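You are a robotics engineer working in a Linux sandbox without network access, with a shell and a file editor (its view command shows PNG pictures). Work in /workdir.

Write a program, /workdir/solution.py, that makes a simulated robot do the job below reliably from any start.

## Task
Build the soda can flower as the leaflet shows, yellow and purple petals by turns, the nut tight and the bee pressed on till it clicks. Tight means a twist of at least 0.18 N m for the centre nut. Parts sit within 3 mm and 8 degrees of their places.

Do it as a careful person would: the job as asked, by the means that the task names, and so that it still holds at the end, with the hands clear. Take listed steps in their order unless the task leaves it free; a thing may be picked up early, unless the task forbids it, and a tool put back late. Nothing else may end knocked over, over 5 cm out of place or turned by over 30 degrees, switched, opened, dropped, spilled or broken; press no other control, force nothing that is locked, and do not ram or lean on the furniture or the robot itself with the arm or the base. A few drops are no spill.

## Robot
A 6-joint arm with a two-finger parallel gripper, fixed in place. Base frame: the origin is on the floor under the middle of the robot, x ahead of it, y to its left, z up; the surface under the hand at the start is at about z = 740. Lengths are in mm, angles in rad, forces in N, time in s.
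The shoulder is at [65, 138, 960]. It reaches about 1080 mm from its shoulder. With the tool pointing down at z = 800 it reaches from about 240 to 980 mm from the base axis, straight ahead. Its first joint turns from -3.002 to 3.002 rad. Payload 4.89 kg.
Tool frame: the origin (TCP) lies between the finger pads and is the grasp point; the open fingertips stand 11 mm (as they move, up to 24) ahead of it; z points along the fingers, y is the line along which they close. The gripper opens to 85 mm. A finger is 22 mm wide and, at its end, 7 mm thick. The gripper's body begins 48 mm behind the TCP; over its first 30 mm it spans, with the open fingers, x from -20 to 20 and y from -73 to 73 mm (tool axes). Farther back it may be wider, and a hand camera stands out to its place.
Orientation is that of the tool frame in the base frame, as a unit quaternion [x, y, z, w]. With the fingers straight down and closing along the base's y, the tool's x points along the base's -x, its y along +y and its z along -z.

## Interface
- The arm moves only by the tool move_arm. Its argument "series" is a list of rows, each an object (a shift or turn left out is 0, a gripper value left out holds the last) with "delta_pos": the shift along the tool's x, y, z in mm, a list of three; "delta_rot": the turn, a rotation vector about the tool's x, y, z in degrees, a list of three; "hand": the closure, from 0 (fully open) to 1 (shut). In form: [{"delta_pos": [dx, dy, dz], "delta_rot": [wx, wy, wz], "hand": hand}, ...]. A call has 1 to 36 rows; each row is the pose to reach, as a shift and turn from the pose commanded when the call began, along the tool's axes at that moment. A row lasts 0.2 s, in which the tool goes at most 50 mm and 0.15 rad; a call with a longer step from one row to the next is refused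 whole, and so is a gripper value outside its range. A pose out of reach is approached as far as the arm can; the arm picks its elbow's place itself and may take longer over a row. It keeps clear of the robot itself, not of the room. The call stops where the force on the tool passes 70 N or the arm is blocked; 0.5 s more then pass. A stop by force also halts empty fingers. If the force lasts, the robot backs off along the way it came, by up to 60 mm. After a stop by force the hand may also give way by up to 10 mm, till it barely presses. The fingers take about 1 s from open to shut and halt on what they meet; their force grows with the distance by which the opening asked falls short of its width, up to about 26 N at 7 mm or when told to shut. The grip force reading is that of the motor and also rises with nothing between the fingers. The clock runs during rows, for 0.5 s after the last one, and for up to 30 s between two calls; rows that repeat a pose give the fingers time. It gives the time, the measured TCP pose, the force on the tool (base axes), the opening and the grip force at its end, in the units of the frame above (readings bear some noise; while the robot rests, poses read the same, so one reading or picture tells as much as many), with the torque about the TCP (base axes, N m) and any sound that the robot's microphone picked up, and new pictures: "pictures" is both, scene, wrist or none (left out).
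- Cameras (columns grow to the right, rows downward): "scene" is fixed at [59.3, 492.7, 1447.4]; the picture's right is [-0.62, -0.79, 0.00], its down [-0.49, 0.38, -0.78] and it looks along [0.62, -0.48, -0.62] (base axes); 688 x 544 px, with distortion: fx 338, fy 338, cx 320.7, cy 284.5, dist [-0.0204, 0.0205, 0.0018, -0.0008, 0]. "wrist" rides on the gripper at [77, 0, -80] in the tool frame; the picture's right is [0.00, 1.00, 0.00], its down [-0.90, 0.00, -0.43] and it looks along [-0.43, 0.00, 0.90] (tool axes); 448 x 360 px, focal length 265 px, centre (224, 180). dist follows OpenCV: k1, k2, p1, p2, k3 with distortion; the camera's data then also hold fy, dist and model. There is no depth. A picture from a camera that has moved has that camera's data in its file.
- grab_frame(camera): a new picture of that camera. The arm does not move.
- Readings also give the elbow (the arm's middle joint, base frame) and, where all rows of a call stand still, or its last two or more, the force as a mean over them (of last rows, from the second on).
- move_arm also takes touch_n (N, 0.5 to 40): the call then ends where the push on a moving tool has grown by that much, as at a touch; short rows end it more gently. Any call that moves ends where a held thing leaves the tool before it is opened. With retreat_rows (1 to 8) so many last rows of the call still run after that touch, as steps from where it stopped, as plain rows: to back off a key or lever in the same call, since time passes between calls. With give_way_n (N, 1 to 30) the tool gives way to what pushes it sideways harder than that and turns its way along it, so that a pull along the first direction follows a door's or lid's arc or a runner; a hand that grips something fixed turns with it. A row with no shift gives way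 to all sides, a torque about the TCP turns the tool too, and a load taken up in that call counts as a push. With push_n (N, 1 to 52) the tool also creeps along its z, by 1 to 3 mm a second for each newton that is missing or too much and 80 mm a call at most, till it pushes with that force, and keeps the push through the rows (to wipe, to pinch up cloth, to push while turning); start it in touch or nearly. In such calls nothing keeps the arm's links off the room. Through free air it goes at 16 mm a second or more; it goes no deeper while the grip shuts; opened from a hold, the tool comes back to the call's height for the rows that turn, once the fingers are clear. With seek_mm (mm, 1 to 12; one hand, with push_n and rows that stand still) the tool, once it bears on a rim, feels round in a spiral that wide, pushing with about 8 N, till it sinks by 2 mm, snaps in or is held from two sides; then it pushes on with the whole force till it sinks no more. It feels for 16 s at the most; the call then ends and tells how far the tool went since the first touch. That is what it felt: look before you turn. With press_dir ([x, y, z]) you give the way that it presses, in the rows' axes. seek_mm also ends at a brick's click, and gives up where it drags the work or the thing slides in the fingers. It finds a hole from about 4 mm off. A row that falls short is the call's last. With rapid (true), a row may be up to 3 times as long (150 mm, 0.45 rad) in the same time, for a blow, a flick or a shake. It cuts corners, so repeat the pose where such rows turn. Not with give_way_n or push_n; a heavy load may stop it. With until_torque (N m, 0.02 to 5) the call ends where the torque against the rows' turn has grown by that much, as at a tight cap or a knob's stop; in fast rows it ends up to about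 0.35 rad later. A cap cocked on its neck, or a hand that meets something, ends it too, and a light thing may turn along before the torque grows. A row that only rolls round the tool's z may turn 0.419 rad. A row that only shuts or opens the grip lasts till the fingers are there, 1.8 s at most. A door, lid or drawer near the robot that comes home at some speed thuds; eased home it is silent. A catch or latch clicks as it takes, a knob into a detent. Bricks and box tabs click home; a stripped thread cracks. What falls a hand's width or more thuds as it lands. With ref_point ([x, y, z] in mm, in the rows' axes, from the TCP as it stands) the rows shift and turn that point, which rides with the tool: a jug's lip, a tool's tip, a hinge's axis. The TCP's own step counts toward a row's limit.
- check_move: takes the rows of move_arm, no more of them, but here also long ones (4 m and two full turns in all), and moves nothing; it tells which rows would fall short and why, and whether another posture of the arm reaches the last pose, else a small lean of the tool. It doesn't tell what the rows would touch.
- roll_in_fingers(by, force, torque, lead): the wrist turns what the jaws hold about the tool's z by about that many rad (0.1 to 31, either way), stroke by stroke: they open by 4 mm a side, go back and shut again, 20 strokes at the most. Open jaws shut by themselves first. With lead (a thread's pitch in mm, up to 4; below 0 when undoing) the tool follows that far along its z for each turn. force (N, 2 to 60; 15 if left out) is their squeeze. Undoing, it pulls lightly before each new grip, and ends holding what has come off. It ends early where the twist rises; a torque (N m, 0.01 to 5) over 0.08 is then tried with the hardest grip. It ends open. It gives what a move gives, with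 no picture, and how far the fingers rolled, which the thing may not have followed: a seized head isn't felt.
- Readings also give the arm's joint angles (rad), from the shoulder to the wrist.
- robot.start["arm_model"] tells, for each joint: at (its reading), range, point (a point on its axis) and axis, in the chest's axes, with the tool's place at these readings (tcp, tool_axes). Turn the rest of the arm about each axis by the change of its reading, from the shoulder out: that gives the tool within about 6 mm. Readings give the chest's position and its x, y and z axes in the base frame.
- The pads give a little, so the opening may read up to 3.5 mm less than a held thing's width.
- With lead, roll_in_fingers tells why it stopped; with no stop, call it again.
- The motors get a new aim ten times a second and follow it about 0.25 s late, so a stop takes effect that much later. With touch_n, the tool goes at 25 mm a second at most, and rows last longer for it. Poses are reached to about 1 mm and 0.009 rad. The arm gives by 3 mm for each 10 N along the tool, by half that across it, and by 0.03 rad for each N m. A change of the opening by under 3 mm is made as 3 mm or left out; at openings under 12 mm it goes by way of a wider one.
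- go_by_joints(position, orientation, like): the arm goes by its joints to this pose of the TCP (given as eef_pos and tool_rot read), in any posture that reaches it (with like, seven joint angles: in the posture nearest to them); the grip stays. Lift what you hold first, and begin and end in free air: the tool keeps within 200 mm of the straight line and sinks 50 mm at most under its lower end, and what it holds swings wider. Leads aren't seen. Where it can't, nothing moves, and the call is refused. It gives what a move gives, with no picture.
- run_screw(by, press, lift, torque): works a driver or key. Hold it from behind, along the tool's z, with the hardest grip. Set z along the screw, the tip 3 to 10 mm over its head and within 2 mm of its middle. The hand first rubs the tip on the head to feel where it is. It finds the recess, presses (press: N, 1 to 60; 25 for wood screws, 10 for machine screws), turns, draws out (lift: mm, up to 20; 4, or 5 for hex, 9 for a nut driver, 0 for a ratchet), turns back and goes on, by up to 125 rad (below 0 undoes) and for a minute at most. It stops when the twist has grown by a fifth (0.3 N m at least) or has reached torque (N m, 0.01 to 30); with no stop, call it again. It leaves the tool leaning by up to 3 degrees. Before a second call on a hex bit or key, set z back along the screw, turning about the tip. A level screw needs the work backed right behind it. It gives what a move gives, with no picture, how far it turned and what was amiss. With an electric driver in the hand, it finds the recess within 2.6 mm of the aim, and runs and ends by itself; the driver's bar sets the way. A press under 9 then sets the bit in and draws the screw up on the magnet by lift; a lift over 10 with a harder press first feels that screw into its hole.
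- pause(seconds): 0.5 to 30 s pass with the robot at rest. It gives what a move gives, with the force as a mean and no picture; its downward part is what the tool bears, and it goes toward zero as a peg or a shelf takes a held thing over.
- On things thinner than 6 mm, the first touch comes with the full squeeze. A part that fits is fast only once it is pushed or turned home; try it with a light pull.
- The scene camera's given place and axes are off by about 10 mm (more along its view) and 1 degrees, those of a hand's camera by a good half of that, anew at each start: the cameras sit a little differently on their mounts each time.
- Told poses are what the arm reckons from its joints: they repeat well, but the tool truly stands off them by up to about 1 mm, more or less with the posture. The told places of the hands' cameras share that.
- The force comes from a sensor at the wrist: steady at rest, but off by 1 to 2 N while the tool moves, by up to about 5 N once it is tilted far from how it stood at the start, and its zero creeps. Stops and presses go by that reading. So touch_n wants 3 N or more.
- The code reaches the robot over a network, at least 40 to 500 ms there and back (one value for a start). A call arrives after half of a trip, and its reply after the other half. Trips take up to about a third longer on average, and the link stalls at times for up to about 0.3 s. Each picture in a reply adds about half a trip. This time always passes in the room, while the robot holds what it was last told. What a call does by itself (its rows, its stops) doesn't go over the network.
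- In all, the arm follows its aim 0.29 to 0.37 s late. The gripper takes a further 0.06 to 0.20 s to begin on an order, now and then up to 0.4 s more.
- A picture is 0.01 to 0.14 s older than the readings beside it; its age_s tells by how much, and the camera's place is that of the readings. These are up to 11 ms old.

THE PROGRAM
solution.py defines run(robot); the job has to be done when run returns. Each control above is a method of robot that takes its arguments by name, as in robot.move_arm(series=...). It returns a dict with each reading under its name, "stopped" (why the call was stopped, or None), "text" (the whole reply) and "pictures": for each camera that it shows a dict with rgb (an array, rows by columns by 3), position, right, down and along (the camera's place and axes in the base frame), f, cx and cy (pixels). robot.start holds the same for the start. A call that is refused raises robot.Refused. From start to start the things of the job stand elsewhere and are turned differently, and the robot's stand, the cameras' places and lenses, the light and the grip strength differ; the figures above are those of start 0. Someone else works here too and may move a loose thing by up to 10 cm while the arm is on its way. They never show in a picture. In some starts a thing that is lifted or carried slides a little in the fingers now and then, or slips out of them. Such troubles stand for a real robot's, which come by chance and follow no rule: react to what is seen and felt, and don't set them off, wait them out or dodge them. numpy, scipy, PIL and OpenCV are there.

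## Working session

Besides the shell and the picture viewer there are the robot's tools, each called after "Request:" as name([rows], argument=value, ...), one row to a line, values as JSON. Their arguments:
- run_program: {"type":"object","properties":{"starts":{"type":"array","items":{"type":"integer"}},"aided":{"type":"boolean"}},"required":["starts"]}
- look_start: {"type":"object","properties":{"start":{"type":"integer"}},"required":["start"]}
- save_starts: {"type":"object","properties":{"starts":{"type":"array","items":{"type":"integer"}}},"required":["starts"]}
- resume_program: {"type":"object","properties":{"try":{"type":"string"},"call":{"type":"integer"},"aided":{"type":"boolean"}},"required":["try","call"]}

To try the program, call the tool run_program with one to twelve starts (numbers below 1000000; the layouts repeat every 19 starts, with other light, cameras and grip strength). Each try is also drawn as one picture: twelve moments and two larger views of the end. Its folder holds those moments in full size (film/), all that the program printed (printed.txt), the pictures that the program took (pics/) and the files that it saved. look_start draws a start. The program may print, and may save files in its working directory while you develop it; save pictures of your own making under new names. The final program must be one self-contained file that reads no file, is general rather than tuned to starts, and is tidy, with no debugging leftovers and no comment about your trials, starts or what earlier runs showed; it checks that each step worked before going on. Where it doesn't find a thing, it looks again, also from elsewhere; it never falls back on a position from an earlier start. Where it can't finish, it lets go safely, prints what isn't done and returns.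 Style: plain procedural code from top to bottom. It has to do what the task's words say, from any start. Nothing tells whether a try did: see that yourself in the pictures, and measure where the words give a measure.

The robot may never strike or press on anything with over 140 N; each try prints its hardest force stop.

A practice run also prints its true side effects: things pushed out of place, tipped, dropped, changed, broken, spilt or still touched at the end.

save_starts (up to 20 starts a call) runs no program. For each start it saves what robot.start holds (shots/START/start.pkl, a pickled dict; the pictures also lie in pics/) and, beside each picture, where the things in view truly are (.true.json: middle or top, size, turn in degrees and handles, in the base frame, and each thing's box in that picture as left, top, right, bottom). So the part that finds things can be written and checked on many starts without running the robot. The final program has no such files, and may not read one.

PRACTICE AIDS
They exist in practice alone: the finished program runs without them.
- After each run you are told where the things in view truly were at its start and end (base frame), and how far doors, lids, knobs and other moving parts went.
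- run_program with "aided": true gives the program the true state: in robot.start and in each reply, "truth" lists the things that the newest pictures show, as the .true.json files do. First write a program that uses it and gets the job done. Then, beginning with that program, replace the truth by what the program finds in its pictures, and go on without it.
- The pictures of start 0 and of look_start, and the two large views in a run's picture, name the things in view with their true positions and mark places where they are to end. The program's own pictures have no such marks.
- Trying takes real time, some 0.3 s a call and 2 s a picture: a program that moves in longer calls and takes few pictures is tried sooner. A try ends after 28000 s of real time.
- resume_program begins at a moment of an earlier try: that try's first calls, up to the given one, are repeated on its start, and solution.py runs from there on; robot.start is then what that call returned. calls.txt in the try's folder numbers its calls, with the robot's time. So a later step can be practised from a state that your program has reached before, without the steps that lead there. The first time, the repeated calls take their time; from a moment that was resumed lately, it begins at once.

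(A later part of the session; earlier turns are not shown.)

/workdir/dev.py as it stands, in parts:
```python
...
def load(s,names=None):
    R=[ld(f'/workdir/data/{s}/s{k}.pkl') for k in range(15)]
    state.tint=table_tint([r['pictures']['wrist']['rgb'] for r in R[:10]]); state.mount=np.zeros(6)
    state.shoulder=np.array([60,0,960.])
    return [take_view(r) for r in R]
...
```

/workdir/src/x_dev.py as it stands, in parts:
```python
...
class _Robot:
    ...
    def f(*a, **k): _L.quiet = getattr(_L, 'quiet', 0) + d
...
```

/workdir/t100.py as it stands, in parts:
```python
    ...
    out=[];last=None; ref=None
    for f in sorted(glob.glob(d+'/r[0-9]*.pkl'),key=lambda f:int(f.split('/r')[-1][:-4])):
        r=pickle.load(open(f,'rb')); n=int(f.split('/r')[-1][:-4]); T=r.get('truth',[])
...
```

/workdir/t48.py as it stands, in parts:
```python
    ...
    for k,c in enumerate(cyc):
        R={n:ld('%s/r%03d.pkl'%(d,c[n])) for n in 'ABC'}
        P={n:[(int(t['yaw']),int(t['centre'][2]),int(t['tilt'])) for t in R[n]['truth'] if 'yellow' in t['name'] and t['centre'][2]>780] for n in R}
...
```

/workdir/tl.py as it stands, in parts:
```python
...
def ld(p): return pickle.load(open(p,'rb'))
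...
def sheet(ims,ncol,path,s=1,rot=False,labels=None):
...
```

Request:
run_program(starts=[88,89,90,91,92,93,94,95,96,97,98,99])

```text
start 88: the program ran to its end; ended at 1543 s after 617 calls; force stops 0; side effects: none; picture: runs/069_start88/film.png
truly, at the start (base frame, mm): stem stand middle [725.0, 14.0, 837.0], turned 23.0 degrees; bamboo spacer middle [645.0, -253.0, 748.0], turned -40.0 degrees; collar with leaves middle [776.0, -325.0, 747.0], turned 88.0 degrees; bamboo spacer middle [821.0, -152.0, 748.0], turned 17.0 degrees; collar with leaves middle [964.0, -187.0, 747.0], turned 65.0 degrees; bamboo spacer middle [554.0, -181.0, 748.0], turned -169.0 degrees; five-pointed calyx middle [473.0, -121.0, 748.0], turned -79.0 degrees; slotted hub middle [667.0, -162.0, 753.0], turned -175.0 degrees; can bottom dome middle [890.0, -345.0, 748.0], turned 157.0 degrees; yellow petal middle [647.0, 408.0, 761.0], turned -9.0 degrees; yellow petal middle [640.0, 367.0, 761.0], turned -9.0 degrees; yellow petal middle [633.0, 326.0, 761.0], turned -9.0 degrees; yellow petal middle [626.0, 284.0, 761.0], turned -9.0 degrees; yellow petal middle [507.0, 116.0, 743.0], turned 114.0 degrees; purple petal middle [795.0, 378.0, 761.0], turned 1.0 degrees; purple petal middle [796.0, 336.0, 761.0], turned 1.0 degrees
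truly, at the end (base frame, mm): stem stand middle [812.0, -28.0, 837.0], turned 16.0 degrees; collar with leaves middle [812.0, -28.0, 815.0], turned -174.0 degrees; slotted hub middle [812.0, -28.0, 893.0], turned -178.0 degrees; can bottom dome middle [811.0, -28.0, 902.0], turned 177.0 degrees; yellow petal middle [749.0, 14.0, 896.0], turned 146.0 degrees; yellow petal middle [887.0, -25.0, 896.0], turned 2.0 degrees; yellow petal middle [753.0, -75.0, 896.0], turned -142.0 degrees; yellow petal middle [838.0, -99.0, 896.0], turned -70.0 degrees; yellow petal middle [833.0, 44.0, 896.0], turned 74.0 degrees; purple petal middle [791.0, -101.0, 894.0], turned -106.0 degrees; purple petal middle [871.0, 19.0, 896.0], turned 38.0 degrees; purple petal middle [737.0, -30.0, 896.0], turned -178.0 degrees; purple petal middle [875.0, -70.0, 894.0], turned -34.0 degrees; purple petal middle [786.0, 43.0, 896.0], turned 110.0 degrees; centre nut middle [812.0, -28.0, 915.0], turned -174.0 degrees; bee cap middle [811.0, -27.0, 939.0], turned 145.0 degrees
The flower is built.
calls 617 time 1543.2

start 89: the program ran to its end; ended at 1568 s after 671 calls; force stops 0; side effects: none; picture: runs/069_start89/film.png
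truly, at the start (base frame, mm): stem stand middle [593.0, -90.0, 837.0], turned -91.0 degrees; bamboo spacer middle [519.0, -244.0, 748.0], turned 126.0 degrees; collar with leaves middle [790.0, -408.0, 747.0], turned 34.0 degrees; bamboo spacer middle [735.0, -299.0, 748.0], turned -164.0 degrees; collar with leaves middle [725.0, -112.0, 747.0], turned 73.0 degrees; bamboo spacer middle [626.0, -188.0, 748.0], turned 58.0 degrees; five-pointed calyx middle [351.0, -252.0, 748.0], turned -98.0 degrees; slotted hub middle [609.0, -270.0, 753.0], turned -90.0 degrees; can bottom dome middle [570.0, -398.0, 748.0], turned -125.0 degrees; yellow petal middle [452.0, 268.0, 743.0], turned -115.0 degrees; yellow petal middle [564.0, 264.0, 761.0], turned 5.0 degrees; yellow petal middle [568.0, 222.0, 761.0], turned 5.0 degrees; yellow petal middle [571.0, 180.0, 761.0], turned 5.0 degrees; yellow petal middle [360.0, 7.0, 743.0], turned -14.0 degrees; purple petal middle [829.0, 294.0, 743.0], turned -4.0 degrees; purple petal middle [714.0, 194.0, 761.0], turned -13.0 degrees
truly, at the end (base frame, mm): stem stand middle [593.0, -90.0, 837.0], turned -91.0 degrees; collar with leaves middle [592.0, -91.0, 843.0], turned -7.0 degrees; collar with leaves middle [593.0, -91.0, 815.0], turned 173.0 degrees; bamboo spacer middle [592.0, -91.0, 800.0], turned 74.0 degrees; slotted hub middle [593.0, -90.0, 893.0], turned -79.0 degrees; can bottom dome middle [592.0, -91.0, 902.0], turned -97.0 degrees; yellow petal middle [561.0, -159.0, 894.0], turned -115.0 degrees; yellow petal middle [578.0, -16.0, 896.0], turned 101.0 degrees; yellow petal middle [648.0, -142.0, 896.0], turned -43.0 degrees; yellow petal middle [517.0, -81.0, 894.0], turned 173.0 degrees; yellow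 petal middle [660.0, -54.0, 894.0], turned 29.0 degrees; purple petal middle [625.0, -22.0, 896.0], turned 65.0 degrees; purple petal middle [527.0, -127.0, 896.0], turned -151.0 degrees; purple petal middle [538.0, -39.0, 896.0], turned 137.0 degrees; purple petal middle [607.0, -165.0, 894.0], turned -79.0 degrees; purple petal middle [668.0, -100.0, 896.0], turned -7.0 degrees
The flower is built.
calls 671 time 1568.3

start 90: the program ran to its end; ended at 1514 s after 688 calls; force stops 0; side effects: none; picture: runs/069_start90/film.png
truly, at the start (base frame, mm): stem stand middle [645.0, -33.0, 837.0], turned -100.0 degrees; bamboo spacer middle [531.0, -20.0, 748.0], turned 2.0 degrees; collar with leaves middle [739.0, -202.0, 747.0], turned -101.0 degrees; bamboo spacer middle [519.0, 76.0, 748.0], turned 90.0 degrees; collar with leaves middle [945.0, -281.0, 747.0], turned 129.0 degrees; bamboo spacer middle [667.0, -135.0, 748.0], turned 79.0 degrees; five-pointed calyx middle [714.0, -358.0, 748.0], turned 128.0 degrees; slotted hub middle [618.0, -219.0, 753.0], turned -177.0 degrees; can bottom dome middle [586.0, -387.0, 748.0], turned -149.0 degrees; yellow petal middle [588.0, 363.0, 754.0], turned -49.0 degrees; yellow petal middle [604.0, 297.0, 761.0], turned 0.0 degrees; yellow petal middle [423.0, 145.0, 743.0], turned 174.0 degrees; yellow petal middle [543.0, 185.0, 752.0], turned -28.0 degrees; yellow petal middle [634.0, 93.0, 743.0], turned -107.0 degrees; purple petal middle [729.0, 339.0, 761.0], turned 0.0 degrees; purple petal middle [729.0, 297.0, 761.0], turned 0.0 degrees
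truly, at the end (base frame, mm): stem stand middle [645.0, -33.0, 837.0], turned -100.0 degrees; collar with leaves middle [645.0, -33.0, 815.0], turned -1.0 degrees; collar with leaves middle [645.0, -33.0, 843.0], turned -178.0 degrees; slotted hub middle [645.0, -33.0, 893.0], turned -154.0 degrees; can bottom dome middle [645.0, -33.0, 902.0], turned -128.0 degrees; yellow petal middle [713.0, 0.0, 896.0], turned 26.0 degrees; yellow petal middle [571.0, -20.0, 896.0], turned 170.0 degrees; yellow petal middle [609.0, -100.0, 894.0], turned -118.0 degrees; yellow petal middle [698.0, -88.0, 894.0], turned -46.0 degrees; yellow petal middle [635.0, 42.0, 896.0], turned 98.0 degrees; purple petal middle [593.0, 21.0, 896.0], turned 134.0 degrees; purple petal middle [719.0, -46.0, 896.0], turned -10.0 degrees; purple petal middle [577.0, -66.0, 896.0], turned -154.0 degrees; purple petal middle [680.0, 34.0, 896.0], turned 62.0 degrees; purple petal middle [656.0, -108.0, 894.0], turned -82.0 degrees; centre nut middle [645.0, -33.0, 915.0], turned -22.0 degrees
The flower is built.
calls 688 time 1514.2

start 91: the program ran to its end; ended at 5324 s after 1815 calls; force stops 0; side effects: none; picture: runs/069_start91/film.png
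truly, at the start (base frame, mm): stem stand middle [769.0, -92.0, 837.0], turned 162.0 degrees; bamboo spacer middle [563.0, -533.0, 748.0], turned -121.0 degrees; collar with leaves middle [604.0, -272.0, 747.0], turned -85.0 degrees; bamboo spacer middle [654.0, -349.0, 748.0], turned 44.0 degrees; collar with leaves middle [813.0, -237.0, 747.0], turned 178.0 degrees; bamboo spacer middle [571.0, -64.0, 748.0], turned 6.0 degrees; five-pointed calyx middle [796.0, -488.0, 748.0], turned -148.0 degrees; slotted hub middle [742.0, -333.0, 753.0], turned -97.0 degrees; can bottom dome middle [410.0, -308.0, 748.0], turned 30.0 degrees; yellow petal middle [446.0, 120.0, 743.0], turned 18.0 degrees; yellow petal middle [654.0, 197.0, 761.0], turned 0.0 degrees; yellow petal middle [654.0, 155.0, 761.0], turned 0.0 degrees; yellow petal middle [654.0, 113.0, 761.0], turned 0.0 degrees; yellow petal middle [654.0, 71.0, 761.0], turned 0.0 degrees; purple petal middle [799.0, 225.0, 761.0], turned -13.0 degrees; purple petal middle [790.0, 184.0, 761.0], turned -13.0 degrees
truly, at the end (base frame, mm): stem stand middle [769.0, -92.0, 837.0], turned 162.0 degrees; collar with leaves middle [769.0, -92.0, 842.0], turned -1.0 degrees; bamboo spacer middle [769.0, -92.0, 828.0], turned 37.0 degrees; collar with leaves middle [769.0, -91.0, 814.0], turned -175.0 degrees; bamboo spacer middle [768.0, -92.0, 800.0], turned -8.0 degrees; slotted hub middle [769.0, -92.0, 892.0], turned -74.0 degrees; yellow petal middle [748.0, -19.0, 894.0], turned 105.0 degrees; yellow petal middle [831.0, -49.0, 894.0], turned 34.0 degrees; yellow petal middle [846.0, -59.0, 754.0], turned 88.0 degrees; yellow petal middle [484.0, -148.0, 743.0], turned -16.0 degrees; yellow petal middle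 [742.0, -163.0, 894.0], turned -111.0 degrees; purple petal middle [706.0, -135.0, 894.0], turned -146.0 degrees; purple petal middle [791.0, -165.0, 894.0], turned -72.0 degrees; purple petal middle [793.0, -21.0, 895.0], turned 71.0 degrees; purple petal middle [762.0, 61.0, 761.0], turned -13.0 degrees; centre nut middle [520.0, 66.0, 747.0], turned -23.0 degrees
Setback: no yellow is in sight
Setback: the petal on its side slipped out of the fingers
Setback: the purple petal has slid in the fingers
Setback: the purple slipped out of the fingers
Setback: the petal on edge cannot be reached where it lies
Setback: the petal on edge cannot be reached where it lies
Setback: a part is not where it was left
Setback: the petal on edge cannot be reached where it lies
Setback: the petal on edge cannot be reached where it lies
Setback: the petal on edge cannot be reached where it lies
Setback: the petal on edge cannot be reached where it lies
Setback: the petal on edge cannot be reached where it lies
Stopped because the petal on edge cannot be reached where it lies
Not done: yellow, yellow, purple, purple, dome, nut, bee
calls 1815 time 5323.8

start 92: the program ran to its end; ended at 1708 s after 754 calls; force stops 0; side effects: none; picture: runs/069_start92/film.png
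truly, at the start (base frame, mm): stem stand middle [619.0, -228.0, 837.0], turned -86.0 degrees; bamboo spacer middle [468.0, -155.0, 748.0], turned 30.0 degrees; collar with leaves middle [924.0, -340.0, 747.0], turned -113.0 degrees; bamboo spacer middle [697.0, -491.0, 748.0], turned 121.0 degrees; collar with leaves middle [769.0, -311.0, 747.0], turned -89.0 degrees; bamboo spacer middle [762.0, -210.0, 748.0], turned -1.0 degrees; five-pointed calyx middle [808.0, -503.0, 748.0], turned 121.0 degrees; slotted hub middle [664.0, -393.0, 753.0], turned 168.0 degrees; can bottom dome middle [521.0, -509.0, 748.0], turned 128.0 degrees; yellow petal middle [608.0, 189.0, 761.0], turned 0.0 degrees; yellow petal middle [607.0, 147.0, 761.0], turned 0.0 degrees; yellow petal middle [452.0, 149.0, 743.0], turned 59.0 degrees; yellow petal middle [607.0, 63.0, 761.0], turned 0.0 degrees; yellow petal middle [442.0, -7.0, 743.0], turned 151.0 degrees; purple petal middle [728.0, 156.0, 761.0], turned -1.0 degrees; purple petal middle [728.0, 114.0, 761.0], turned -1.0 degrees
truly, at the end (base frame, mm): stem stand middle [619.0, -228.0, 837.0], turned -86.0 degrees; collar with leaves middle [618.0, -228.0, 843.0], turned 167.0 degrees; collar with leaves middle [618.0, -228.0, 815.0], turned -17.0 degrees; bamboo spacer middle [618.0, -228.0, 800.0], turned -8.0 degrees; slotted hub middle [619.0, -228.0, 893.0], turned 149.0 degrees; can bottom dome middle [618.0, -228.0, 902.0], turned 158.0 degrees; yellow petal middle [563.0, -278.0, 896.0], turned -139.0 degrees; yellow petal middle [649.0, -298.0, 896.0], turned -67.0 degrees; yellow petal middle [555.0, -190.0, 896.0], turned 149.0 degrees; yellow petal middle [694.0, -221.0, 896.0], turned 5.0 degrees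; yellow petal middle [636.0, -155.0, 896.0], turned 77.0 degrees; purple petal middle [544.0, -236.0, 896.0], turned -175.0 degrees; purple petal middle [684.0, -267.0, 896.0], turned -31.0 degrees; purple petal middle [590.0, -159.0, 896.0], turned 113.0 degrees; purple petal middle [603.0, -302.0, 896.0], turned -103.0 degrees; purple petal middle [676.0, -178.0, 896.0], turned 41.0 degrees
Setback: the yellow petal did not go into its slot
Setback: the nut slipped out of the fingers
The flower is built.
calls 754 time 1707.8

start 93: the program ran to its end; ended at 1403 s after 641 calls; force stops 0; side effects: none; picture: runs/069_start93/film.png
truly, at the start (base frame, mm): stem stand middle [761.0, -118.0, 837.0], turned -96.0 degrees; bamboo spacer middle [564.0, -151.0, 748.0], turned 55.0 degrees; collar with leaves middle [848.0, -354.0, 747.0], turned -93.0 degrees; bamboo spacer middle [866.0, -251.0, 748.0], turned -101.0 degrees; collar with leaves middle [950.0, -380.0, 747.0], turned 13.0 degrees; bamboo spacer middle [562.0, -376.0, 748.0], turned 145.0 degrees; five-pointed calyx middle [558.0, -285.0, 748.0], turned 177.0 degrees; slotted hub middle [738.0, -313.0, 753.0], turned 77.0 degrees; can bottom dome middle [655.0, -483.0, 748.0], turned -72.0 degrees; yellow petal middle [704.0, 239.0, 761.0], turned 0.0 degrees; yellow petal middle [704.0, 197.0, 761.0], turned 0.0 degrees; yellow petal middle [475.0, 35.0, 743.0], turned 146.0 degrees; yellow petal middle [604.0, 57.0, 743.0], turned -174.0 degrees; yellow petal middle [720.0, 44.0, 752.0], turned 145.0 degrees; purple petal middle [839.0, 241.0, 761.0], turned -3.0 degrees; purple petal middle [837.0, 199.0, 761.0], turned -3.0 degrees
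truly, at the end (base frame, mm): stem stand middle [761.0, -118.0, 837.0], turned -96.0 degrees; bamboo spacer middle [762.0, -118.0, 828.0], turned 65.0 degrees; collar with leaves middle [761.0, -118.0, 815.0], turned -3.0 degrees; bamboo spacer middle [760.0, -118.0, 800.0], turned -97.0 degrees; slotted hub middle [761.0, -118.0, 893.0], turned 105.0 degrees; can bottom dome middle [761.0, -118.0, 902.0], turned -37.0 degrees; yellow petal middle [686.0, -114.0, 896.0], turned 177.0 degrees; yellow petal middle [820.0, -165.0, 896.0], turned -39.0 degrees; yellow petal middle [824.0, -76.0, 894.0], turned 33.0 degrees; yellow petal middle [734.0, -189.0, 894.0], turned -111.0 degrees; yellow petal middle [741.0, -45.0, 896.0], turned 105.0 degrees; purple petal middle [698.0, -159.0, 896.0], turned -147.0 degrees; purple petal middle [836.0, -121.0, 896.0], turned -3.0 degrees; purple petal middle [702.0, -70.0, 896.0], turned 141.0 degrees; purple petal middle [781.0, -190.0, 896.0], turned -75.0 degrees; purple petal middle [787.0, -47.0, 896.0], turned 69.0 degrees
The flower is built.
calls 641 time 1402.6

start 94: the program ran to its end; ended at 2493 s after 910 calls; force stops 0; side effects: none; picture: runs/069_start94/film.png
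truly, at the start (base frame, mm): stem stand middle [717.0, -10.0, 837.0], turned -90.0 degrees; bamboo spacer middle [737.0, -353.0, 748.0], turned -72.0 degrees; collar with leaves middle [727.0, -466.0, 747.0], turned 33.0 degrees; bamboo spacer middle [634.0, 102.0, 748.0], turned -46.0 degrees; collar with leaves middle [844.0, -162.0, 747.0], turned 74.0 degrees; bamboo spacer middle [786.0, -290.0, 748.0], turned -62.0 degrees; five-pointed calyx middle [952.0, -188.0, 748.0], turned 100.0 degrees; slotted hub middle [619.0, -332.0, 753.0], turned -105.0 degrees; can bottom dome middle [456.0, -61.0, 748.0], turned -125.0 degrees; yellow petal middle [593.0, 348.0, 752.0], turned -27.0 degrees; yellow petal middle [657.0, 292.0, 761.0], turned 3.0 degrees; yellow petal middle [659.0, 250.0, 761.0], turned 3.0 degrees; yellow petal middle [661.0, 208.0, 761.0], turned 3.0 degrees; yellow petal middle [558.0, 218.0, 743.0], turned 63.0 degrees; purple petal middle [783.0, 372.0, 754.0], turned 137.0 degrees; purple petal middle [799.0, 313.0, 761.0], turned 5.0 degrees
truly, at the end (base frame, mm): stem stand middle [626.0, -19.0, 837.0], turned -91.0 degrees; collar with leaves middle [626.0, -19.0, 843.0], turned -175.0 degrees; collar with leaves middle [626.0, -18.0, 815.0], turned -172.0 degrees; slotted hub middle [626.0, -18.0, 893.0], turned -69.0 degrees; can bottom dome middle [625.0, -18.0, 901.0], turned -113.0 degrees; yellow petal middle [598.0, 52.0, 896.0], turned 111.0 degrees; yellow petal middle [690.0, -60.0, 894.0], turned -33.0 degrees; yellow petal middle [551.0, -23.0, 896.0], turned -177.0 degrees; yellow petal middle [607.0, -91.0, 896.0], turned -105.0 degrees; yellow petal middle [684.0, 30.0, 896.0], turned 39.0 degrees; purple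 petal middle [701.0, -14.0, 896.0], turned 3.0 degrees; purple petal middle [567.0, -66.0, 896.0], turned -141.0 degrees; purple petal middle [562.0, 22.0, 896.0], turned 147.0 degrees; purple petal middle [653.0, -89.0, 896.0], turned -69.0 degrees; purple petal middle [645.0, 55.0, 896.0], turned 75.0 degrees; centre nut middle [626.0, -19.0, 915.0], turned 161.0 degrees
Setback: the nut slipped out of the fingers
Setback: the purple slipped out of the fingers
Setback: the fingers met something at the petal on its side
Setback: the fingers met something at the petal on its side
Setback: the fingers met something at the petal on its side
Setback: the fingers met something at the petal on its side
The flower is built.
calls 910 time 2493.2

start 95: the program ran to its end; ended at 1814 s after 722 calls; force stops 0; side effects: none; picture: runs/069_start95/film.png
truly, at the start (base frame, mm): stem stand middle [643.0, -8.0, 837.0], turned 180.0 degrees; bamboo spacer middle [499.0, -87.0, 748.0], turned 174.0 degrees; collar with leaves middle [671.0, -193.0, 747.0], turned 175.0 degrees; bamboo spacer middle [621.0, -293.0, 748.0], turned -22.0 degrees; collar with leaves middle [786.0, -262.0, 747.0], turned -2.0 degrees; bamboo spacer middle [648.0, -128.0, 748.0], turned -71.0 degrees; five-pointed calyx middle [726.0, -428.0, 748.0], turned -70.0 degrees; slotted hub middle [498.0, -240.0, 753.0], turned -83.0 degrees; can bottom dome middle [488.0, -353.0, 748.0], turned 68.0 degrees; yellow petal middle [484.0, 287.0, 761.0], turned 16.0 degrees; yellow petal middle [495.0, 246.0, 761.0], turned 16.0 degrees; yellow petal middle [506.0, 206.0, 761.0], turned 16.0 degrees; yellow petal middle [518.0, 165.0, 761.0], turned 16.0 degrees; yellow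 petal middle [529.0, 125.0, 761.0], turned 16.0 degrees; purple petal middle [862.0, 261.0, 743.0], turned -27.0 degrees; purple petal middle [679.0, 247.0, 761.0], turned 0.0 degrees
truly, at the end (base frame, mm): stem stand middle [643.0, -9.0, 837.0], turned 180.0 degrees; bamboo spacer middle [643.0, -9.0, 828.0], turned -166.0 degrees; collar with leaves middle [642.0, -9.0, 815.0], turned -176.0 degrees; collar with leaves middle [642.0, -8.0, 843.0], turned 4.0 degrees; bamboo spacer middle [642.0, -9.0, 800.0], turned -59.0 degrees; slotted hub middle [642.0, -9.0, 893.0], turned -68.0 degrees; can bottom dome middle [643.0, -9.0, 902.0], turned 100.0 degrees; yellow petal middle [624.0, -82.0, 896.0], turned -104.0 degrees; yellow petal middle [613.0, 61.0, 894.0], turned 112.0 degrees; yellow petal middle [707.0, -48.0, 896.0], turned -32.0 degrees; yellow petal middle [566.0, -15.0, 894.0], turned -176.0 degrees; yellow petal middle [700.0, 40.0, 894.0], turned 40.0 degrees; purple petal middle [585.0, -58.0, 896.0], turned -140.0 degrees; purple petal middle [718.0, -3.0, 896.0], turned 4.0 degrees; purple petal middle [578.0, 31.0, 896.0], turned 148.0 degrees; purple petal middle [660.0, 65.0, 894.0], turned 76.0 degrees
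The flower is built.
calls 722 time 1814.2

start 96: the program ran to its end; ended at 1798 s after 822 calls; force stops 0; side effects: none; picture: runs/069_start96/film.png
truly, at the start (base frame, mm): stem stand middle [757.0, 24.0, 837.0], turned -44.0 degrees; bamboo spacer middle [787.0, -355.0, 748.0], turned -134.0 degrees; collar with leaves middle [830.0, -211.0, 747.0], turned -102.0 degrees; bamboo spacer middle [627.0, -75.0, 748.0], turned -7.0 degrees; collar with leaves middle [843.0, -377.0, 747.0], turned 82.0 degrees; bamboo spacer middle [520.0, -80.0, 748.0], turned 44.0 degrees; five-pointed calyx middle [992.0, -243.0, 748.0], turned 144.0 degrees; slotted hub middle [682.0, -196.0, 753.0], turned 86.0 degrees; can bottom dome middle [695.0, -339.0, 748.0], turned -79.0 degrees; yellow petal middle [640.0, 405.0, 754.0], turned -154.0 degrees; yellow petal middle [512.0, 328.0, 743.0], turned -158.0 degrees; yellow petal middle [654.0, 305.0, 761.0], turned 0.0 degrees; yellow petal middle [654.0, 263.0, 761.0], turned 0.0 degrees; yellow petal middle [542.0, 172.0, 743.0], turned 158.0 degrees; purple petal middle [811.0, 340.0, 761.0], turned -4.0 degrees; purple petal middle [809.0, 299.0, 761.0], turned -4.0 degrees
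truly, at the end (base frame, mm): stem stand middle [757.0, 24.0, 837.0], turned -47.0 degrees; collar with leaves middle [756.0, 25.0, 815.0], turned 6.0 degrees; collar with leaves middle [757.0, 23.0, 843.0], turned 174.0 degrees; slotted hub middle [757.0, 24.0, 893.0], turned 115.0 degrees; can bottom dome middle [756.0, 24.0, 901.0], turned -60.0 degrees; yellow petal middle [812.0, 76.0, 896.0], turned 43.0 degrees; yellow petal middle [683.0, 14.0, 896.0], turned -173.0 degrees; yellow petal middle [743.0, -51.0, 894.0], turned -101.0 degrees; yellow petal middle [824.0, -12.0, 896.0], turned -29.0 degrees; yellow petal middle [724.0, 92.0, 894.0], turned 115.0 degrees; purple petal middle [772.0, 98.0, 894.0], turned 78.0 degrees; purple petal middle [790.0, -45.0, 894.0], turned -65.0 degrees; purple petal middle [691.0, 60.0, 894.0], turned 151.0 degrees; purple petal middle [703.0, -28.0, 896.0], turned -137.0 degrees; purple petal middle [832.0, 33.0, 896.0], turned 7.0 degrees; centre nut middle [757.0, 24.0, 915.0], turned -11.0 degrees
Setback: no yellow is in sight
The flower is built.
calls 822 time 1798.0

start 97: the program ran to its end; ended at 1531 s after 693 calls; force stops 0; side effects: none; picture: runs/069_start97/film.png
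truly, at the start (base frame, mm): stem stand middle [771.0, -178.0, 837.0], turned -82.0 degrees; bamboo spacer middle [863.0, -433.0, 748.0], turned 68.0 degrees; collar with leaves middle [888.0, -79.0, 747.0], turned -99.0 degrees; bamboo spacer middle [838.0, -315.0, 748.0], turned -13.0 degrees; collar with leaves middle [912.0, -382.0, 747.0], turned -82.0 degrees; bamboo spacer middle [773.0, -316.0, 748.0], turned 135.0 degrees; five-pointed calyx middle [857.0, -570.0, 748.0], turned 60.0 degrees; slotted hub middle [746.0, -416.0, 753.0], turned -103.0 degrees; can bottom dome middle [549.0, -221.0, 748.0], turned 59.0 degrees; yellow petal middle [568.0, 217.0, 743.0], turned -178.0 degrees; yellow petal middle [704.0, 147.0, 761.0], turned 0.0 degrees; yellow petal middle [485.0, 71.0, 743.0], turned -166.0 degrees; yellow petal middle [704.0, 63.0, 761.0], turned 0.0 degrees; yellow petal middle [553.0, -103.0, 743.0], turned 179.0 degrees; purple petal middle [812.0, 219.0, 757.0], turned -25.0 degrees; purple petal middle [852.0, 168.0, 761.0], turned -1.0 degrees
truly, at the end (base frame, mm): stem stand middle [771.0, -178.0, 837.0], turned -82.0 degrees; collar with leaves middle [771.0, -179.0, 815.0], turned -8.0 degrees; collar with leaves middle [771.0, -178.0, 843.0], turned -6.0 degrees; bamboo spacer middle [770.0, -179.0, 800.0], turned 137.0 degrees; slotted hub middle [771.0, -179.0, 893.0], turned -81.0 degrees; can bottom dome middle [771.0, -178.0, 901.0], turned 71.0 degrees; yellow petal middle [758.0, -104.0, 896.0], turned 99.0 degrees; yellow petal middle [824.0, -232.0, 896.0], turned -45.0 degrees; yellow petal middle [736.0, -246.0, 896.0], turned -117.0 degrees; yellow petal middle [838.0, -145.0, 896.0], turned 27.0 degrees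; yellow petal middle [696.0, -167.0, 896.0], turned 171.0 degrees; purple petal middle [717.0, -125.0, 896.0], turned 135.0 degrees; purple petal middle [782.0, -253.0, 896.0], turned -81.0 degrees; purple petal middle [703.0, -213.0, 896.0], turned -153.0 degrees; purple petal middle [845.0, -191.0, 896.0], turned -9.0 degrees; purple petal middle [805.0, -111.0, 894.0], turned 63.0 degrees
Setback: the leaves is not where it was
The flower is built.
calls 693 time 1531.0

start 98: the program ran to its end; ended at 1670 s after 702 calls; force stops 0; side effects: none; picture: runs/069_start98/film.png
truly, at the start (base frame, mm): stem stand middle [695.0, -50.0, 837.0], turned -74.0 degrees; bamboo spacer middle [508.0, -329.0, 748.0], turned -118.0 degrees; collar with leaves middle [651.0, -455.0, 747.0], turned 82.0 degrees; bamboo spacer middle [506.0, -58.0, 748.0], turned 46.0 degrees; collar with leaves middle [908.0, -336.0, 747.0], turned 131.0 degrees; bamboo spacer middle [406.0, -132.0, 748.0], turned -35.0 degrees; five-pointed calyx middle [747.0, -381.0, 748.0], turned -133.0 degrees; slotted hub middle [618.0, -232.0, 753.0], turned -58.0 degrees; can bottom dome middle [521.0, -413.0, 748.0], turned 66.0 degrees; yellow petal middle [475.0, 253.0, 743.0], turned -159.0 degrees; yellow petal middle [604.0, 247.0, 761.0], turned 0.0 degrees; yellow petal middle [604.0, 205.0, 761.0], turned 0.0 degrees; yellow petal middle [429.0, 196.0, 743.0], turned 179.0 degrees; yellow petal middle [504.0, 68.0, 743.0], turned 4.0 degrees; purple petal middle [767.0, 285.0, 761.0], turned -1.0 degrees; purple petal middle [766.0, 243.0, 761.0], turned -1.0 degrees
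truly, at the end (base frame, mm): stem stand middle [695.0, -49.0, 837.0], turned -74.0 degrees; collar with leaves middle [695.0, -49.0, 843.0], turned -179.0 degrees; bamboo spacer middle [695.0, -50.0, 800.0], turned 63.0 degrees; collar with leaves middle [695.0, -50.0, 815.0], turned 180.0 degrees; bamboo spacer middle [695.0, -50.0, 828.0], turned -4.0 degrees; slotted hub middle [695.0, -49.0, 893.0], turned -35.0 degrees; can bottom dome middle [695.0, -49.0, 901.0], turned 105.0 degrees; yellow petal middle [757.0, -92.0, 896.0], turned -35.0 degrees; yellow petal middle [620.0, -51.0, 896.0], turned -178.0 degrees; yellow petal middle [673.0, -122.0, 894.0], turned -107.0 degrees; yellow petal middle [669.0, 22.0, 896.0], turned 109.0 degrees; yellow petal middle [755.0, -4.0, 896.0], turned 37.0 degrees; purple petal middle [635.0, -95.0, 896.0], turned -143.0 degrees; purple petal middle [770.0, -48.0, 896.0], turned 2.0 degrees; purple petal middle [633.0, -7.0, 896.0], turned 145.0 degrees; purple petal middle [720.0, -120.0, 896.0], turned -71.0 degrees
Setback: no purple is in sight
The flower is built.
calls 702 time 1669.7

start 99: the program ran to its end; ended at 1516 s after 626 calls; force stops 0; side effects: none; picture: runs/069_start99/film.png
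truly, at the start (base frame, mm): stem stand middle [693.0, -144.0, 837.0], turned 83.0 degrees; bamboo spacer middle [532.0, -134.0, 748.0], turned -162.0 degrees; collar with leaves middle [301.0, -270.0, 747.0], turned 49.0 degrees; bamboo spacer middle [524.0, -38.0, 748.0], turned 160.0 degrees; collar with leaves middle [642.0, -391.0, 747.0], turned 92.0 degrees; bamboo spacer middle [485.0, -20.0, 748.0], turned 130.0 degrees; five-pointed calyx middle [779.0, -450.0, 748.0], turned -16.0 degrees; slotted hub middle [536.0, -324.0, 753.0], turned 83.0 degrees; can bottom dome middle [538.0, -476.0, 748.0], turned -124.0 degrees; yellow petal middle [572.0, 230.0, 761.0], turned -2.0 degrees; yellow petal middle [571.0, 188.0, 761.0], turned -2.0 degrees; yellow petal middle [569.0, 146.0, 761.0], turned -2.0 degrees; yellow petal middle [463.0, 79.0, 743.0], turned -109.0 degrees; yellow petal middle [567.0, 62.0, 761.0], turned -2.0 degrees; purple petal middle [761.0, 248.0, 743.0], turned 4.0 degrees; purple petal middle [679.0, 197.0, 761.0], turned 0.0 degrees
truly, at the end (base frame, mm): stem stand middle [693.0, -144.0, 837.0], turned 83.0 degrees; collar with leaves middle [693.0, -144.0, 843.0], turned 177.0 degrees; collar with leaves middle [693.0, -144.0, 815.0], turned 173.0 degrees; slotted hub middle [692.0, -144.0, 893.0], turned 101.0 degrees; can bottom dome middle [693.0, -144.0, 902.0], turned -96.0 degrees; yellow petal middle [678.0, -70.0, 896.0], turned 101.0 degrees; yellow petal middle [747.0, -195.0, 896.0], turned -43.0 degrees; yellow petal middle [617.0, -134.0, 896.0], turned 173.0 degrees; yellow petal middle [660.0, -212.0, 896.0], turned -115.0 degrees; yellow petal middle [759.0, -106.0, 894.0], turned 29.0 degrees; purple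 petal middle [707.0, -218.0, 896.0], turned -79.0 degrees; purple petal middle [637.0, -92.0, 894.0], turned 137.0 degrees; purple petal middle [626.0, -180.0, 894.0], turned -151.0 degrees; purple petal middle [767.0, -152.0, 896.0], turned -7.0 degrees; purple petal middle [724.0, -75.0, 896.0], turned 65.0 degrees; centre nut middle [693.0, -144.0, 915.0], turned 15.0 degrees
The flower is built.
calls 626 time 1516.1
```

```bash
cd /workdir; for s in 88 89 90 92 93 94 95 96 97 98 99; do echo "== $s"; grep "roll\|snap\|click\|thud\|crack" runs/069_start$s/log.txt | sed 's/(.*) g/ g/' | cut -c1-170 | tail -7; grep "  crooked" runs/069_start$s/log.txt | tail -10 | awk '{printf "%s/%s/%s ", $3,$5,$7}'; echo; done
```

```text
== 88
    #579 1339s roll   g 39.4  
    #580 1403s roll   g 39.4  
    #581 1438s roll   g 39.4  the twist at the wrist rose to the torque asked for
    #606 1504s move   g 47.6   heard: snap
0.86/0.6/1.6 0.80/0.5/1.2 0.85/0.7/1.5 0.80/0.7/1.3 0.94/0.7/1.6 0.85/0.6/1.6 0.92/0.6/1.8 0.85/0.9/4.8 0.86/0.6/1.8 0.79/0.8/5.1 
== 89
    #631 1367s roll   g 39.3  
    #632 1430s roll   g 39.3  
    #633 1466s roll   g 39.3  the twist at the wrist rose to the torque asked for
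    #660 1532s move   g 47.6   heard: snap
0.85/0.8/5.9 0.75/0.5/3.6 0.89/0.4/3.6 0.90/0.3/3.4 0.92/0.8/6.1 0.88/0.4/3.8 0.86/1.0/6.4 0.84/1.0/6.0 0.92/0.4/3.6 0.86/0.7/3.7 
== 90
    #648 1315s roll   g 41.6  
    #649 1379s roll   g 42.0  
    #650 1415s roll   g 39.2  the twist at the wrist rose to the torque asked for
    #677 1478s move   g 47.6   heard: snap
0.85/0.9/1.7 0.83/0.9/1.7 0.88/1.0/2.2 0.92/0.9/1.7 0.87/0.9/1.9 0.82/0.9/1.9 0.90/1.3/5.0 0.89/1.8/5.7 0.86/1.1/4.8 0.82/1.0/1.7 
== 92
    #712 1505s roll   g 39.2  
    #713 1567s roll   g 39.2  
    #714 1602s roll   g 39.2  the twist at the wrist rose to the torque asked for
    #743 1671s move   g 47.6   heard: snap
0.87/0.8/2.1 0.84/0.5/1.3 0.88/0.6/1.3 0.91/0.5/1.3 0.91/0.6/1.7 0.81/0.5/1.5 0.89/0.4/1.4 0.93/0.4/1.5 0.87/0.6/1.8 0.89/0.5/1.6 
== 93
    #597 1197s roll   g 39.1  
    #598 1259s roll   g 39.1  
    #599 1296s roll   g 39.1  the twist at the wrist rose to the torque asked for
    #630 1366s move   g 47.6   heard: snap
0.85/1.1/5.2 0.87/0.6/1.6 0.91/0.4/1.7 0.94/0.5/1.7 0.93/0.7/2.1 0.83/0.6/1.7 0.89/1.0/5.0 0.88/0.6/1.9 0.95/0.5/1.9 0.83/0.5/1.6 
== 94
    #52 185s move   g 0.0  stopped in row 16: the held thing left the tool; the commanded pose is now the measured one heard: thud
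    #596 1458s move   g 0.0  stopped in row 8: the held thing left the tool; the commanded pose is now the measured one heard: thud
    #868 2272s roll   g 39.2  
    #869 2336s roll   g 39.2  
    #870 2373s roll   g 39.2  the twist at the wrist rose to the torque asked for
    #899 2453s move   g 46.8   heard: snap
0.87/0.6/1.5 0.85/0.6/1.7 0.89/0.5/1.6 0.88/1.0/2.2 0.92/0.9/1.9 0.89/0.8/1.8 0.92/1.2/2.7 0.86/0.8/1.9 0.90/1.2/5.0 0.89/0.8/1.5 
== 95
    #678 1596s roll   g 39.2  
    #679 1659s roll   g 39.2  
    #680 1695s roll   g 39.2  the twist at the wrist rose to the torque asked for
    #711 1776s move   g 47.5   heard: snap
0.86/0.8/5.0 0.85/1.0/5.3 0.91/0.8/5.4 0.90/0.4/1.9 0.90/0.8/5.0 0.90/0.4/1.3 0.94/0.6/1.8 0.88/0.4/1.3 0.89/0.3/1.4 0.87/0.5/1.4 
== 96
    #630 1215s roll   g 39.2  
    #631 1277s roll   g 39.2  
    #632 1313s roll   g 39.2  the twist at the wrist rose to the torque asked for
    #811 1763s move   g 47.5   heard: snap
0.90/0.3/2.6 0.84/1.0/6.0 0.91/0.9/5.6 0.87/1.2/6.0 0.91/0.9/3.1 0.93/0.3/2.0 0.91/1.1/5.6 0.83/1.0/5.0 0.88/0.8/3.0 0.81/1.0/3.2 
== 97
    #655 1338s roll   g 38.9  
    #656 1403s roll   g 38.9  
    #657 1438s roll   g 38.9  the twist at the wrist rose to the torque asked for
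    #682 1496s move   g 47.6   heard: snap
0.90/0.7/1.7 0.83/1.2/5.1 0.90/0.8/1.9 0.86/0.6/1.9 0.92/0.6/1.9 0.90/0.6/1.6 0.90/0.7/1.9 0.87/0.7/1.9 0.87/0.5/1.6 0.87/0.6/1.6 
== 98
    #636 1389s roll   g 38.8  
    #637 1454s roll   g 38.8  
    #638 1491s roll   g 39.2  the twist at the wrist rose to the torque asked for
    #667 1564s move   g 47.6   heard: snap
0.83/0.8/3.0 0.85/0.8/2.5 0.89/0.6/2.7 0.91/0.7/2.7 0.91/0.9/3.1 0.82/0.7/3.0 0.92/0.9/5.5 0.84/0.5/3.1 0.90/0.5/2.8 0.82/0.7/2.9 
== 99
    #586 1296s roll   g 40.0  
    #587 1361s roll   g 38.9  
    #588 1411s roll   g 38.9  the twist at the wrist rose to the torque asked for
    #615 1479s move   g 47.7   heard: snap
0.86/1.0/5.2 0.91/0.8/1.8 0.89/0.6/1.7 0.90/1.0/5.1 0.94/0.7/1.9 0.90/0.9/4.7 0.91/0.5/1.8 0.85/0.6/1.7 0.89/0.5/1.5 0.86/0.7/1.9 
```

View /workdir/runs/069_start91/film.png

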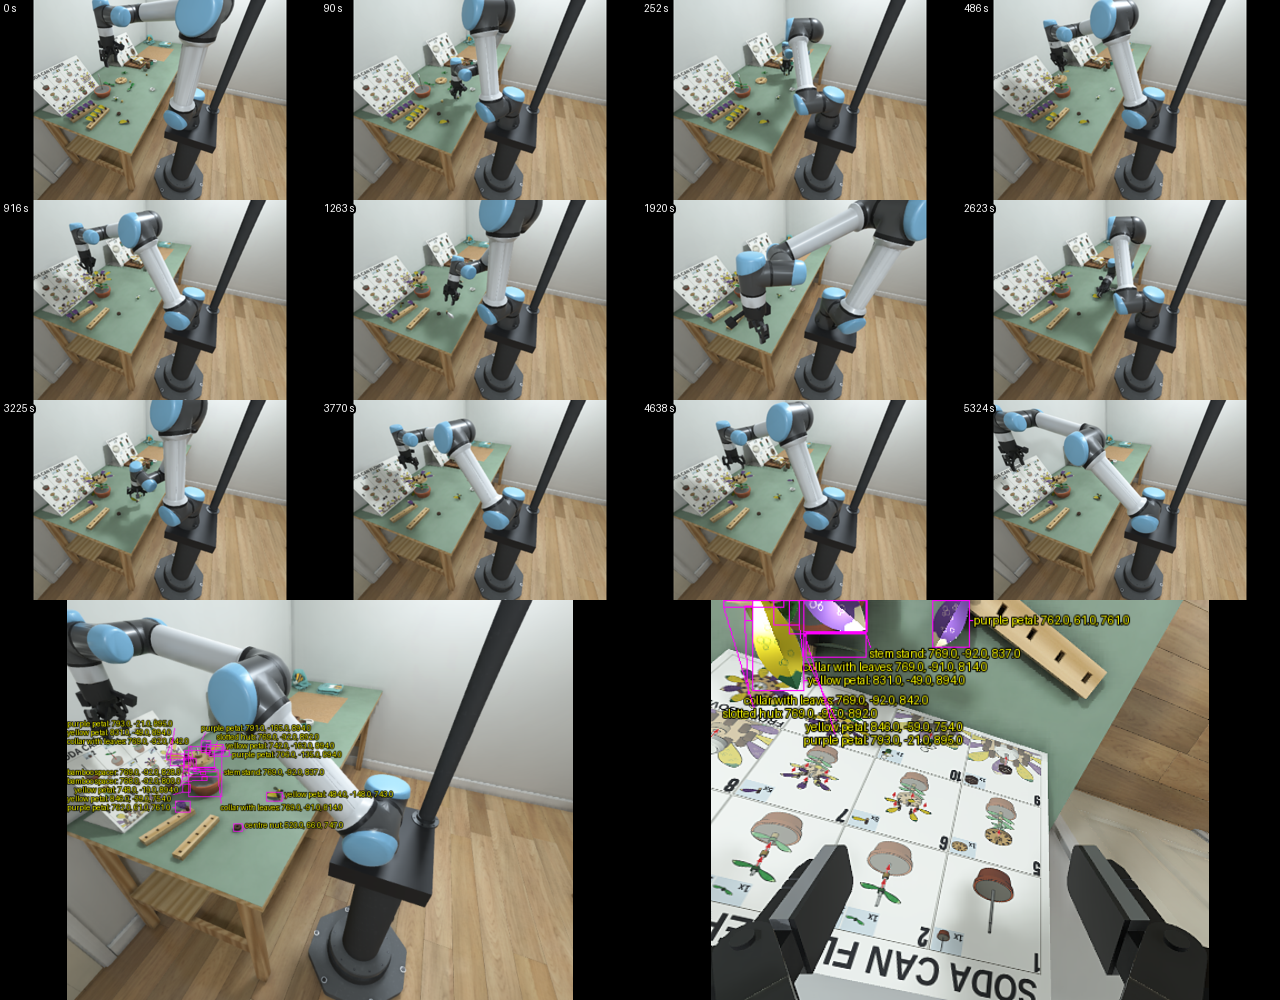

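```bash
cd /workdir && cat > t116.py <<'E'
from dev import *
import sys
run=sys.argv[1]; ims=[];lab=[]
for d in sorted(glob.glob('runs/%s_start*'%run),key=lambda d:int(d.split('start')[1])):
    dd=d[5:].replace('_start','/')
    ns=sorted(int(f.split('/r')[-1][:-4]) for f in glob.glob(d+'/r[0-9]*.pkl'))
    for n in (ns[-6],ns[-3]):
        r=ld(d+'/r%03d.pkl'%n); im=cv2.imdecode(r['pictures']['wrist']['rgb'],1)
        ims.append(cv2.resize(im[20:320,60:388],None,fx=.8,fy=.8,interpolation=cv2.INTER_AREA)); lab.append('%s %d'%(dd,n))
sheet(ims,6,'v/a.png',1,False,lab)
E
python3 t116.py 069; python3 t80.py runs/069_start91 runs/069_start92 runs/069_start98 | cut -c1-170
```

```text
== runs/069_start91
166 dz-1.2 cl 0.86 n7 (0.22 -0.00 1.20) 0.95 first [0.2 0. ] drift 0.4 drop 0.5 F 0.7 y.........  
207 dz-0.8 cl 0.98 n5 (0.31 0.08 1.50) 0.85 first [-0.2 -0.1] drift 0.2 drop 0.4 F 0.9 y...y.....  
246 dz-0.9 cl 0.87 n13 (0.22 0.14 1.10) 0.88 first [0.1 0.2] drift 0.3 drop 0.5 F 0.7 y...y...y.  
293 dz-1.2 cl 0.96 n10 (0.27 0.12 1.50) 0.91 first [-0.1 -0.2] drift 0.4 drop 0.6 F 0.9 y...y.y.y.  
337 dz-0.5 cl 0.81 n3 (0.32 0.01 1.20) 0.84 first [0.  0.1] drift 0.3 drop 0.9 F 0.7 y.y.y.y.y.  
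374 dz-0.6 cl 0.80 n11 (0.24 0.18 1.20) 0.86 first [0.1 0.1] drift 0.2 drop 0.5 F 1.2 y.y.y.ypy.  
419 dz-0.5 cl 0.78 n5 (0.39 -0.02 1.10) 0.98 first [-0.1  0. ] drift 0.2 drop 0.9 F 0.6 .py....py. THUD450 
618 dz0.0 cl 0.91 n20 (0.39 0.07 1.50) 0.74 first [-0.3  0.2] drift 0.4 drop 0.3 F 0.6 .py.y..py.  
688 dz-1.1 cl 0.80 n10 (0.22 -0.13 1.10) 0.94 first [0.1 0. ] drift 0.2 drop 0.9 F 0.8 ypy.y..py.  
734 dz-0.5 cl 0.90 n4 (0.28 0.02 1.90) 0.84 first [0.3 0.1] drift 0.3 drop 0.6 F 0.9 ypy.y.ypy.  
772 ['PRINT Setback: the purple petal has slid in the fingers']
843 dz-1.1 cl 0.88 n3 (0.23 0.01 1.00) 0.87 first [-0.2  0.1] drift 0.4 drop 0.7 F 1.1 ypy.ypypy.  
880 ['PRINT Setback: the purple slipped out of the fingers']
== runs/069_start92
184 dz-0.2 cl 0.90 n12 (0.21 -0.12 0.90) 0.96 first [0.  0.2] drift 0.3 drop 0.6 F 1.1 y.........  
230 dz-0.5 cl 0.96 n3 (0.22 -0.07 1.30) 0.90 first [ 0.  -0.2] drift 0.3 drop 0.9 F 1.0 y...y.....  
267 dz0.2 cl 0.98 n4 (0.21 0.00 1.00) 0.84 first [-0.1  0. ] drift 0.2 drop 6.6 F 1.8   ABORT
327 dz0.7 cl 0.74 n3 (0.28 -0.09 1.30) 0.92 first [ 0.  -0.3] drift 0.3 drop 0.2 F 1.3 y...y...y.  
365 dz0.2 cl 0.90 n9 (0.24 -0.05 1.40) 0.89 first [-0.2 -0.1] drift 0.3 drop 0.8 F 1.2 y...y.y.y.  
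408 dz0.0 cl 0.75 n3 (0.28 0.10 1.50) 0.94 first [ 0.1 -0.1] drift 0.3 drop 0.4 F 1.1 y.y.y.y.y.  
446 dz-0.3 cl 0.82 n6 (0.26 0.10 1.20) 0.95 first [-0.1  0.1] drift 0.4 drop 0.4 F 0.9 ypy.y.y.y.  
486 dz-0.5 cl 0.88 n4 (0.24 0.15 1.60) 0.81 first [-0.1 -0.2] drift 0.4 drop 0.4 F 1.3 ypy.y.ypy.  
524 dz0.1 cl 0.80 n3 (0.26 0.12 1.40) 0.92 first [0.2 0.1] drift 0.3 drop 0.9 F 0.9 ypypy.ypy.  
563 dz-0.1 cl 0.86 n7 (0.28 0.11 1.00) 0.84 first [-0.2  0.1] drift 0.2 drop 0.5 F 1.1 ypypy.ypyp  
604 dz-0.1 cl 0.83 n17 (0.35 0.21 1.50) 0.85 first [0.2 0. ] drift 0.4 drop 0.4 F 1.1 ypypypypyp  
== runs/069_start98
189 dz-0.3 cl 0.87 n6 (0.28 0.14 1.30) 0.96 first [-0.2  0.2] drift 0.3 drop 0.0 F 1.2 y.........  
229 dz-0.6 cl 0.89 n5 (0.28 0.15 1.50) 0.85 first [ 0.2 -0.1] drift 0.3 drop 0.1 F 1.7 y.....y...  
268 dz-0.2 cl 0.98 n2 (0.32 -0.01 1.20) 0.86 first [0. 0.] drift 0.2 drop 0.2 F 1.6 y...y.y...  
304 dz0.2 cl 0.84 n13 (0.29 -0.07 1.30) 0.89 first [0.2 0. ] drift 0.2 drop 0.3 F 1.7 y.y.y.y...  
351 dz0.3 cl 0.87 n14 (0.19 -0.06 1.60) 0.81 first [0.1 0. ] drift 0.2 drop 0.2 F 1.2 y.y.y.y.y.  
401 dz-1.5 cl 0.83 n7 (0.21 0.01 1.60) 0.91 first [ 0.  -0.1] drift 0.3 drop 0.7 F 0.8 y.y.y.ypy.  
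442 dz-0.2 cl 0.91 n5 (0.35 -0.10 1.40) 0.81 first [0.2 0. ] drift 0.4 drop 0.4 F 0.8 y.ypy.ypy.  
482 dz-0.2 cl 0.85 n5 (0.25 0.10 1.20) 0.82 first [-0.1  0.1] drift 0.3 drop 0.4 F 1.1 y.ypy.ypyp  
521 dz-1.0 cl 0.96 n10 (0.29 -0.14 1.50) 0.89 first [0.  0.1] drift 0.1 drop 0.6 F 1.2 y.ypypypyp  
565 dz-0.1 cl 0.91 n8 (0.21 -0.06 1.10) 0.83 first [0.  0.1] drift 0.3 drop 0.5 F 1.1 ypypypypyp  
```

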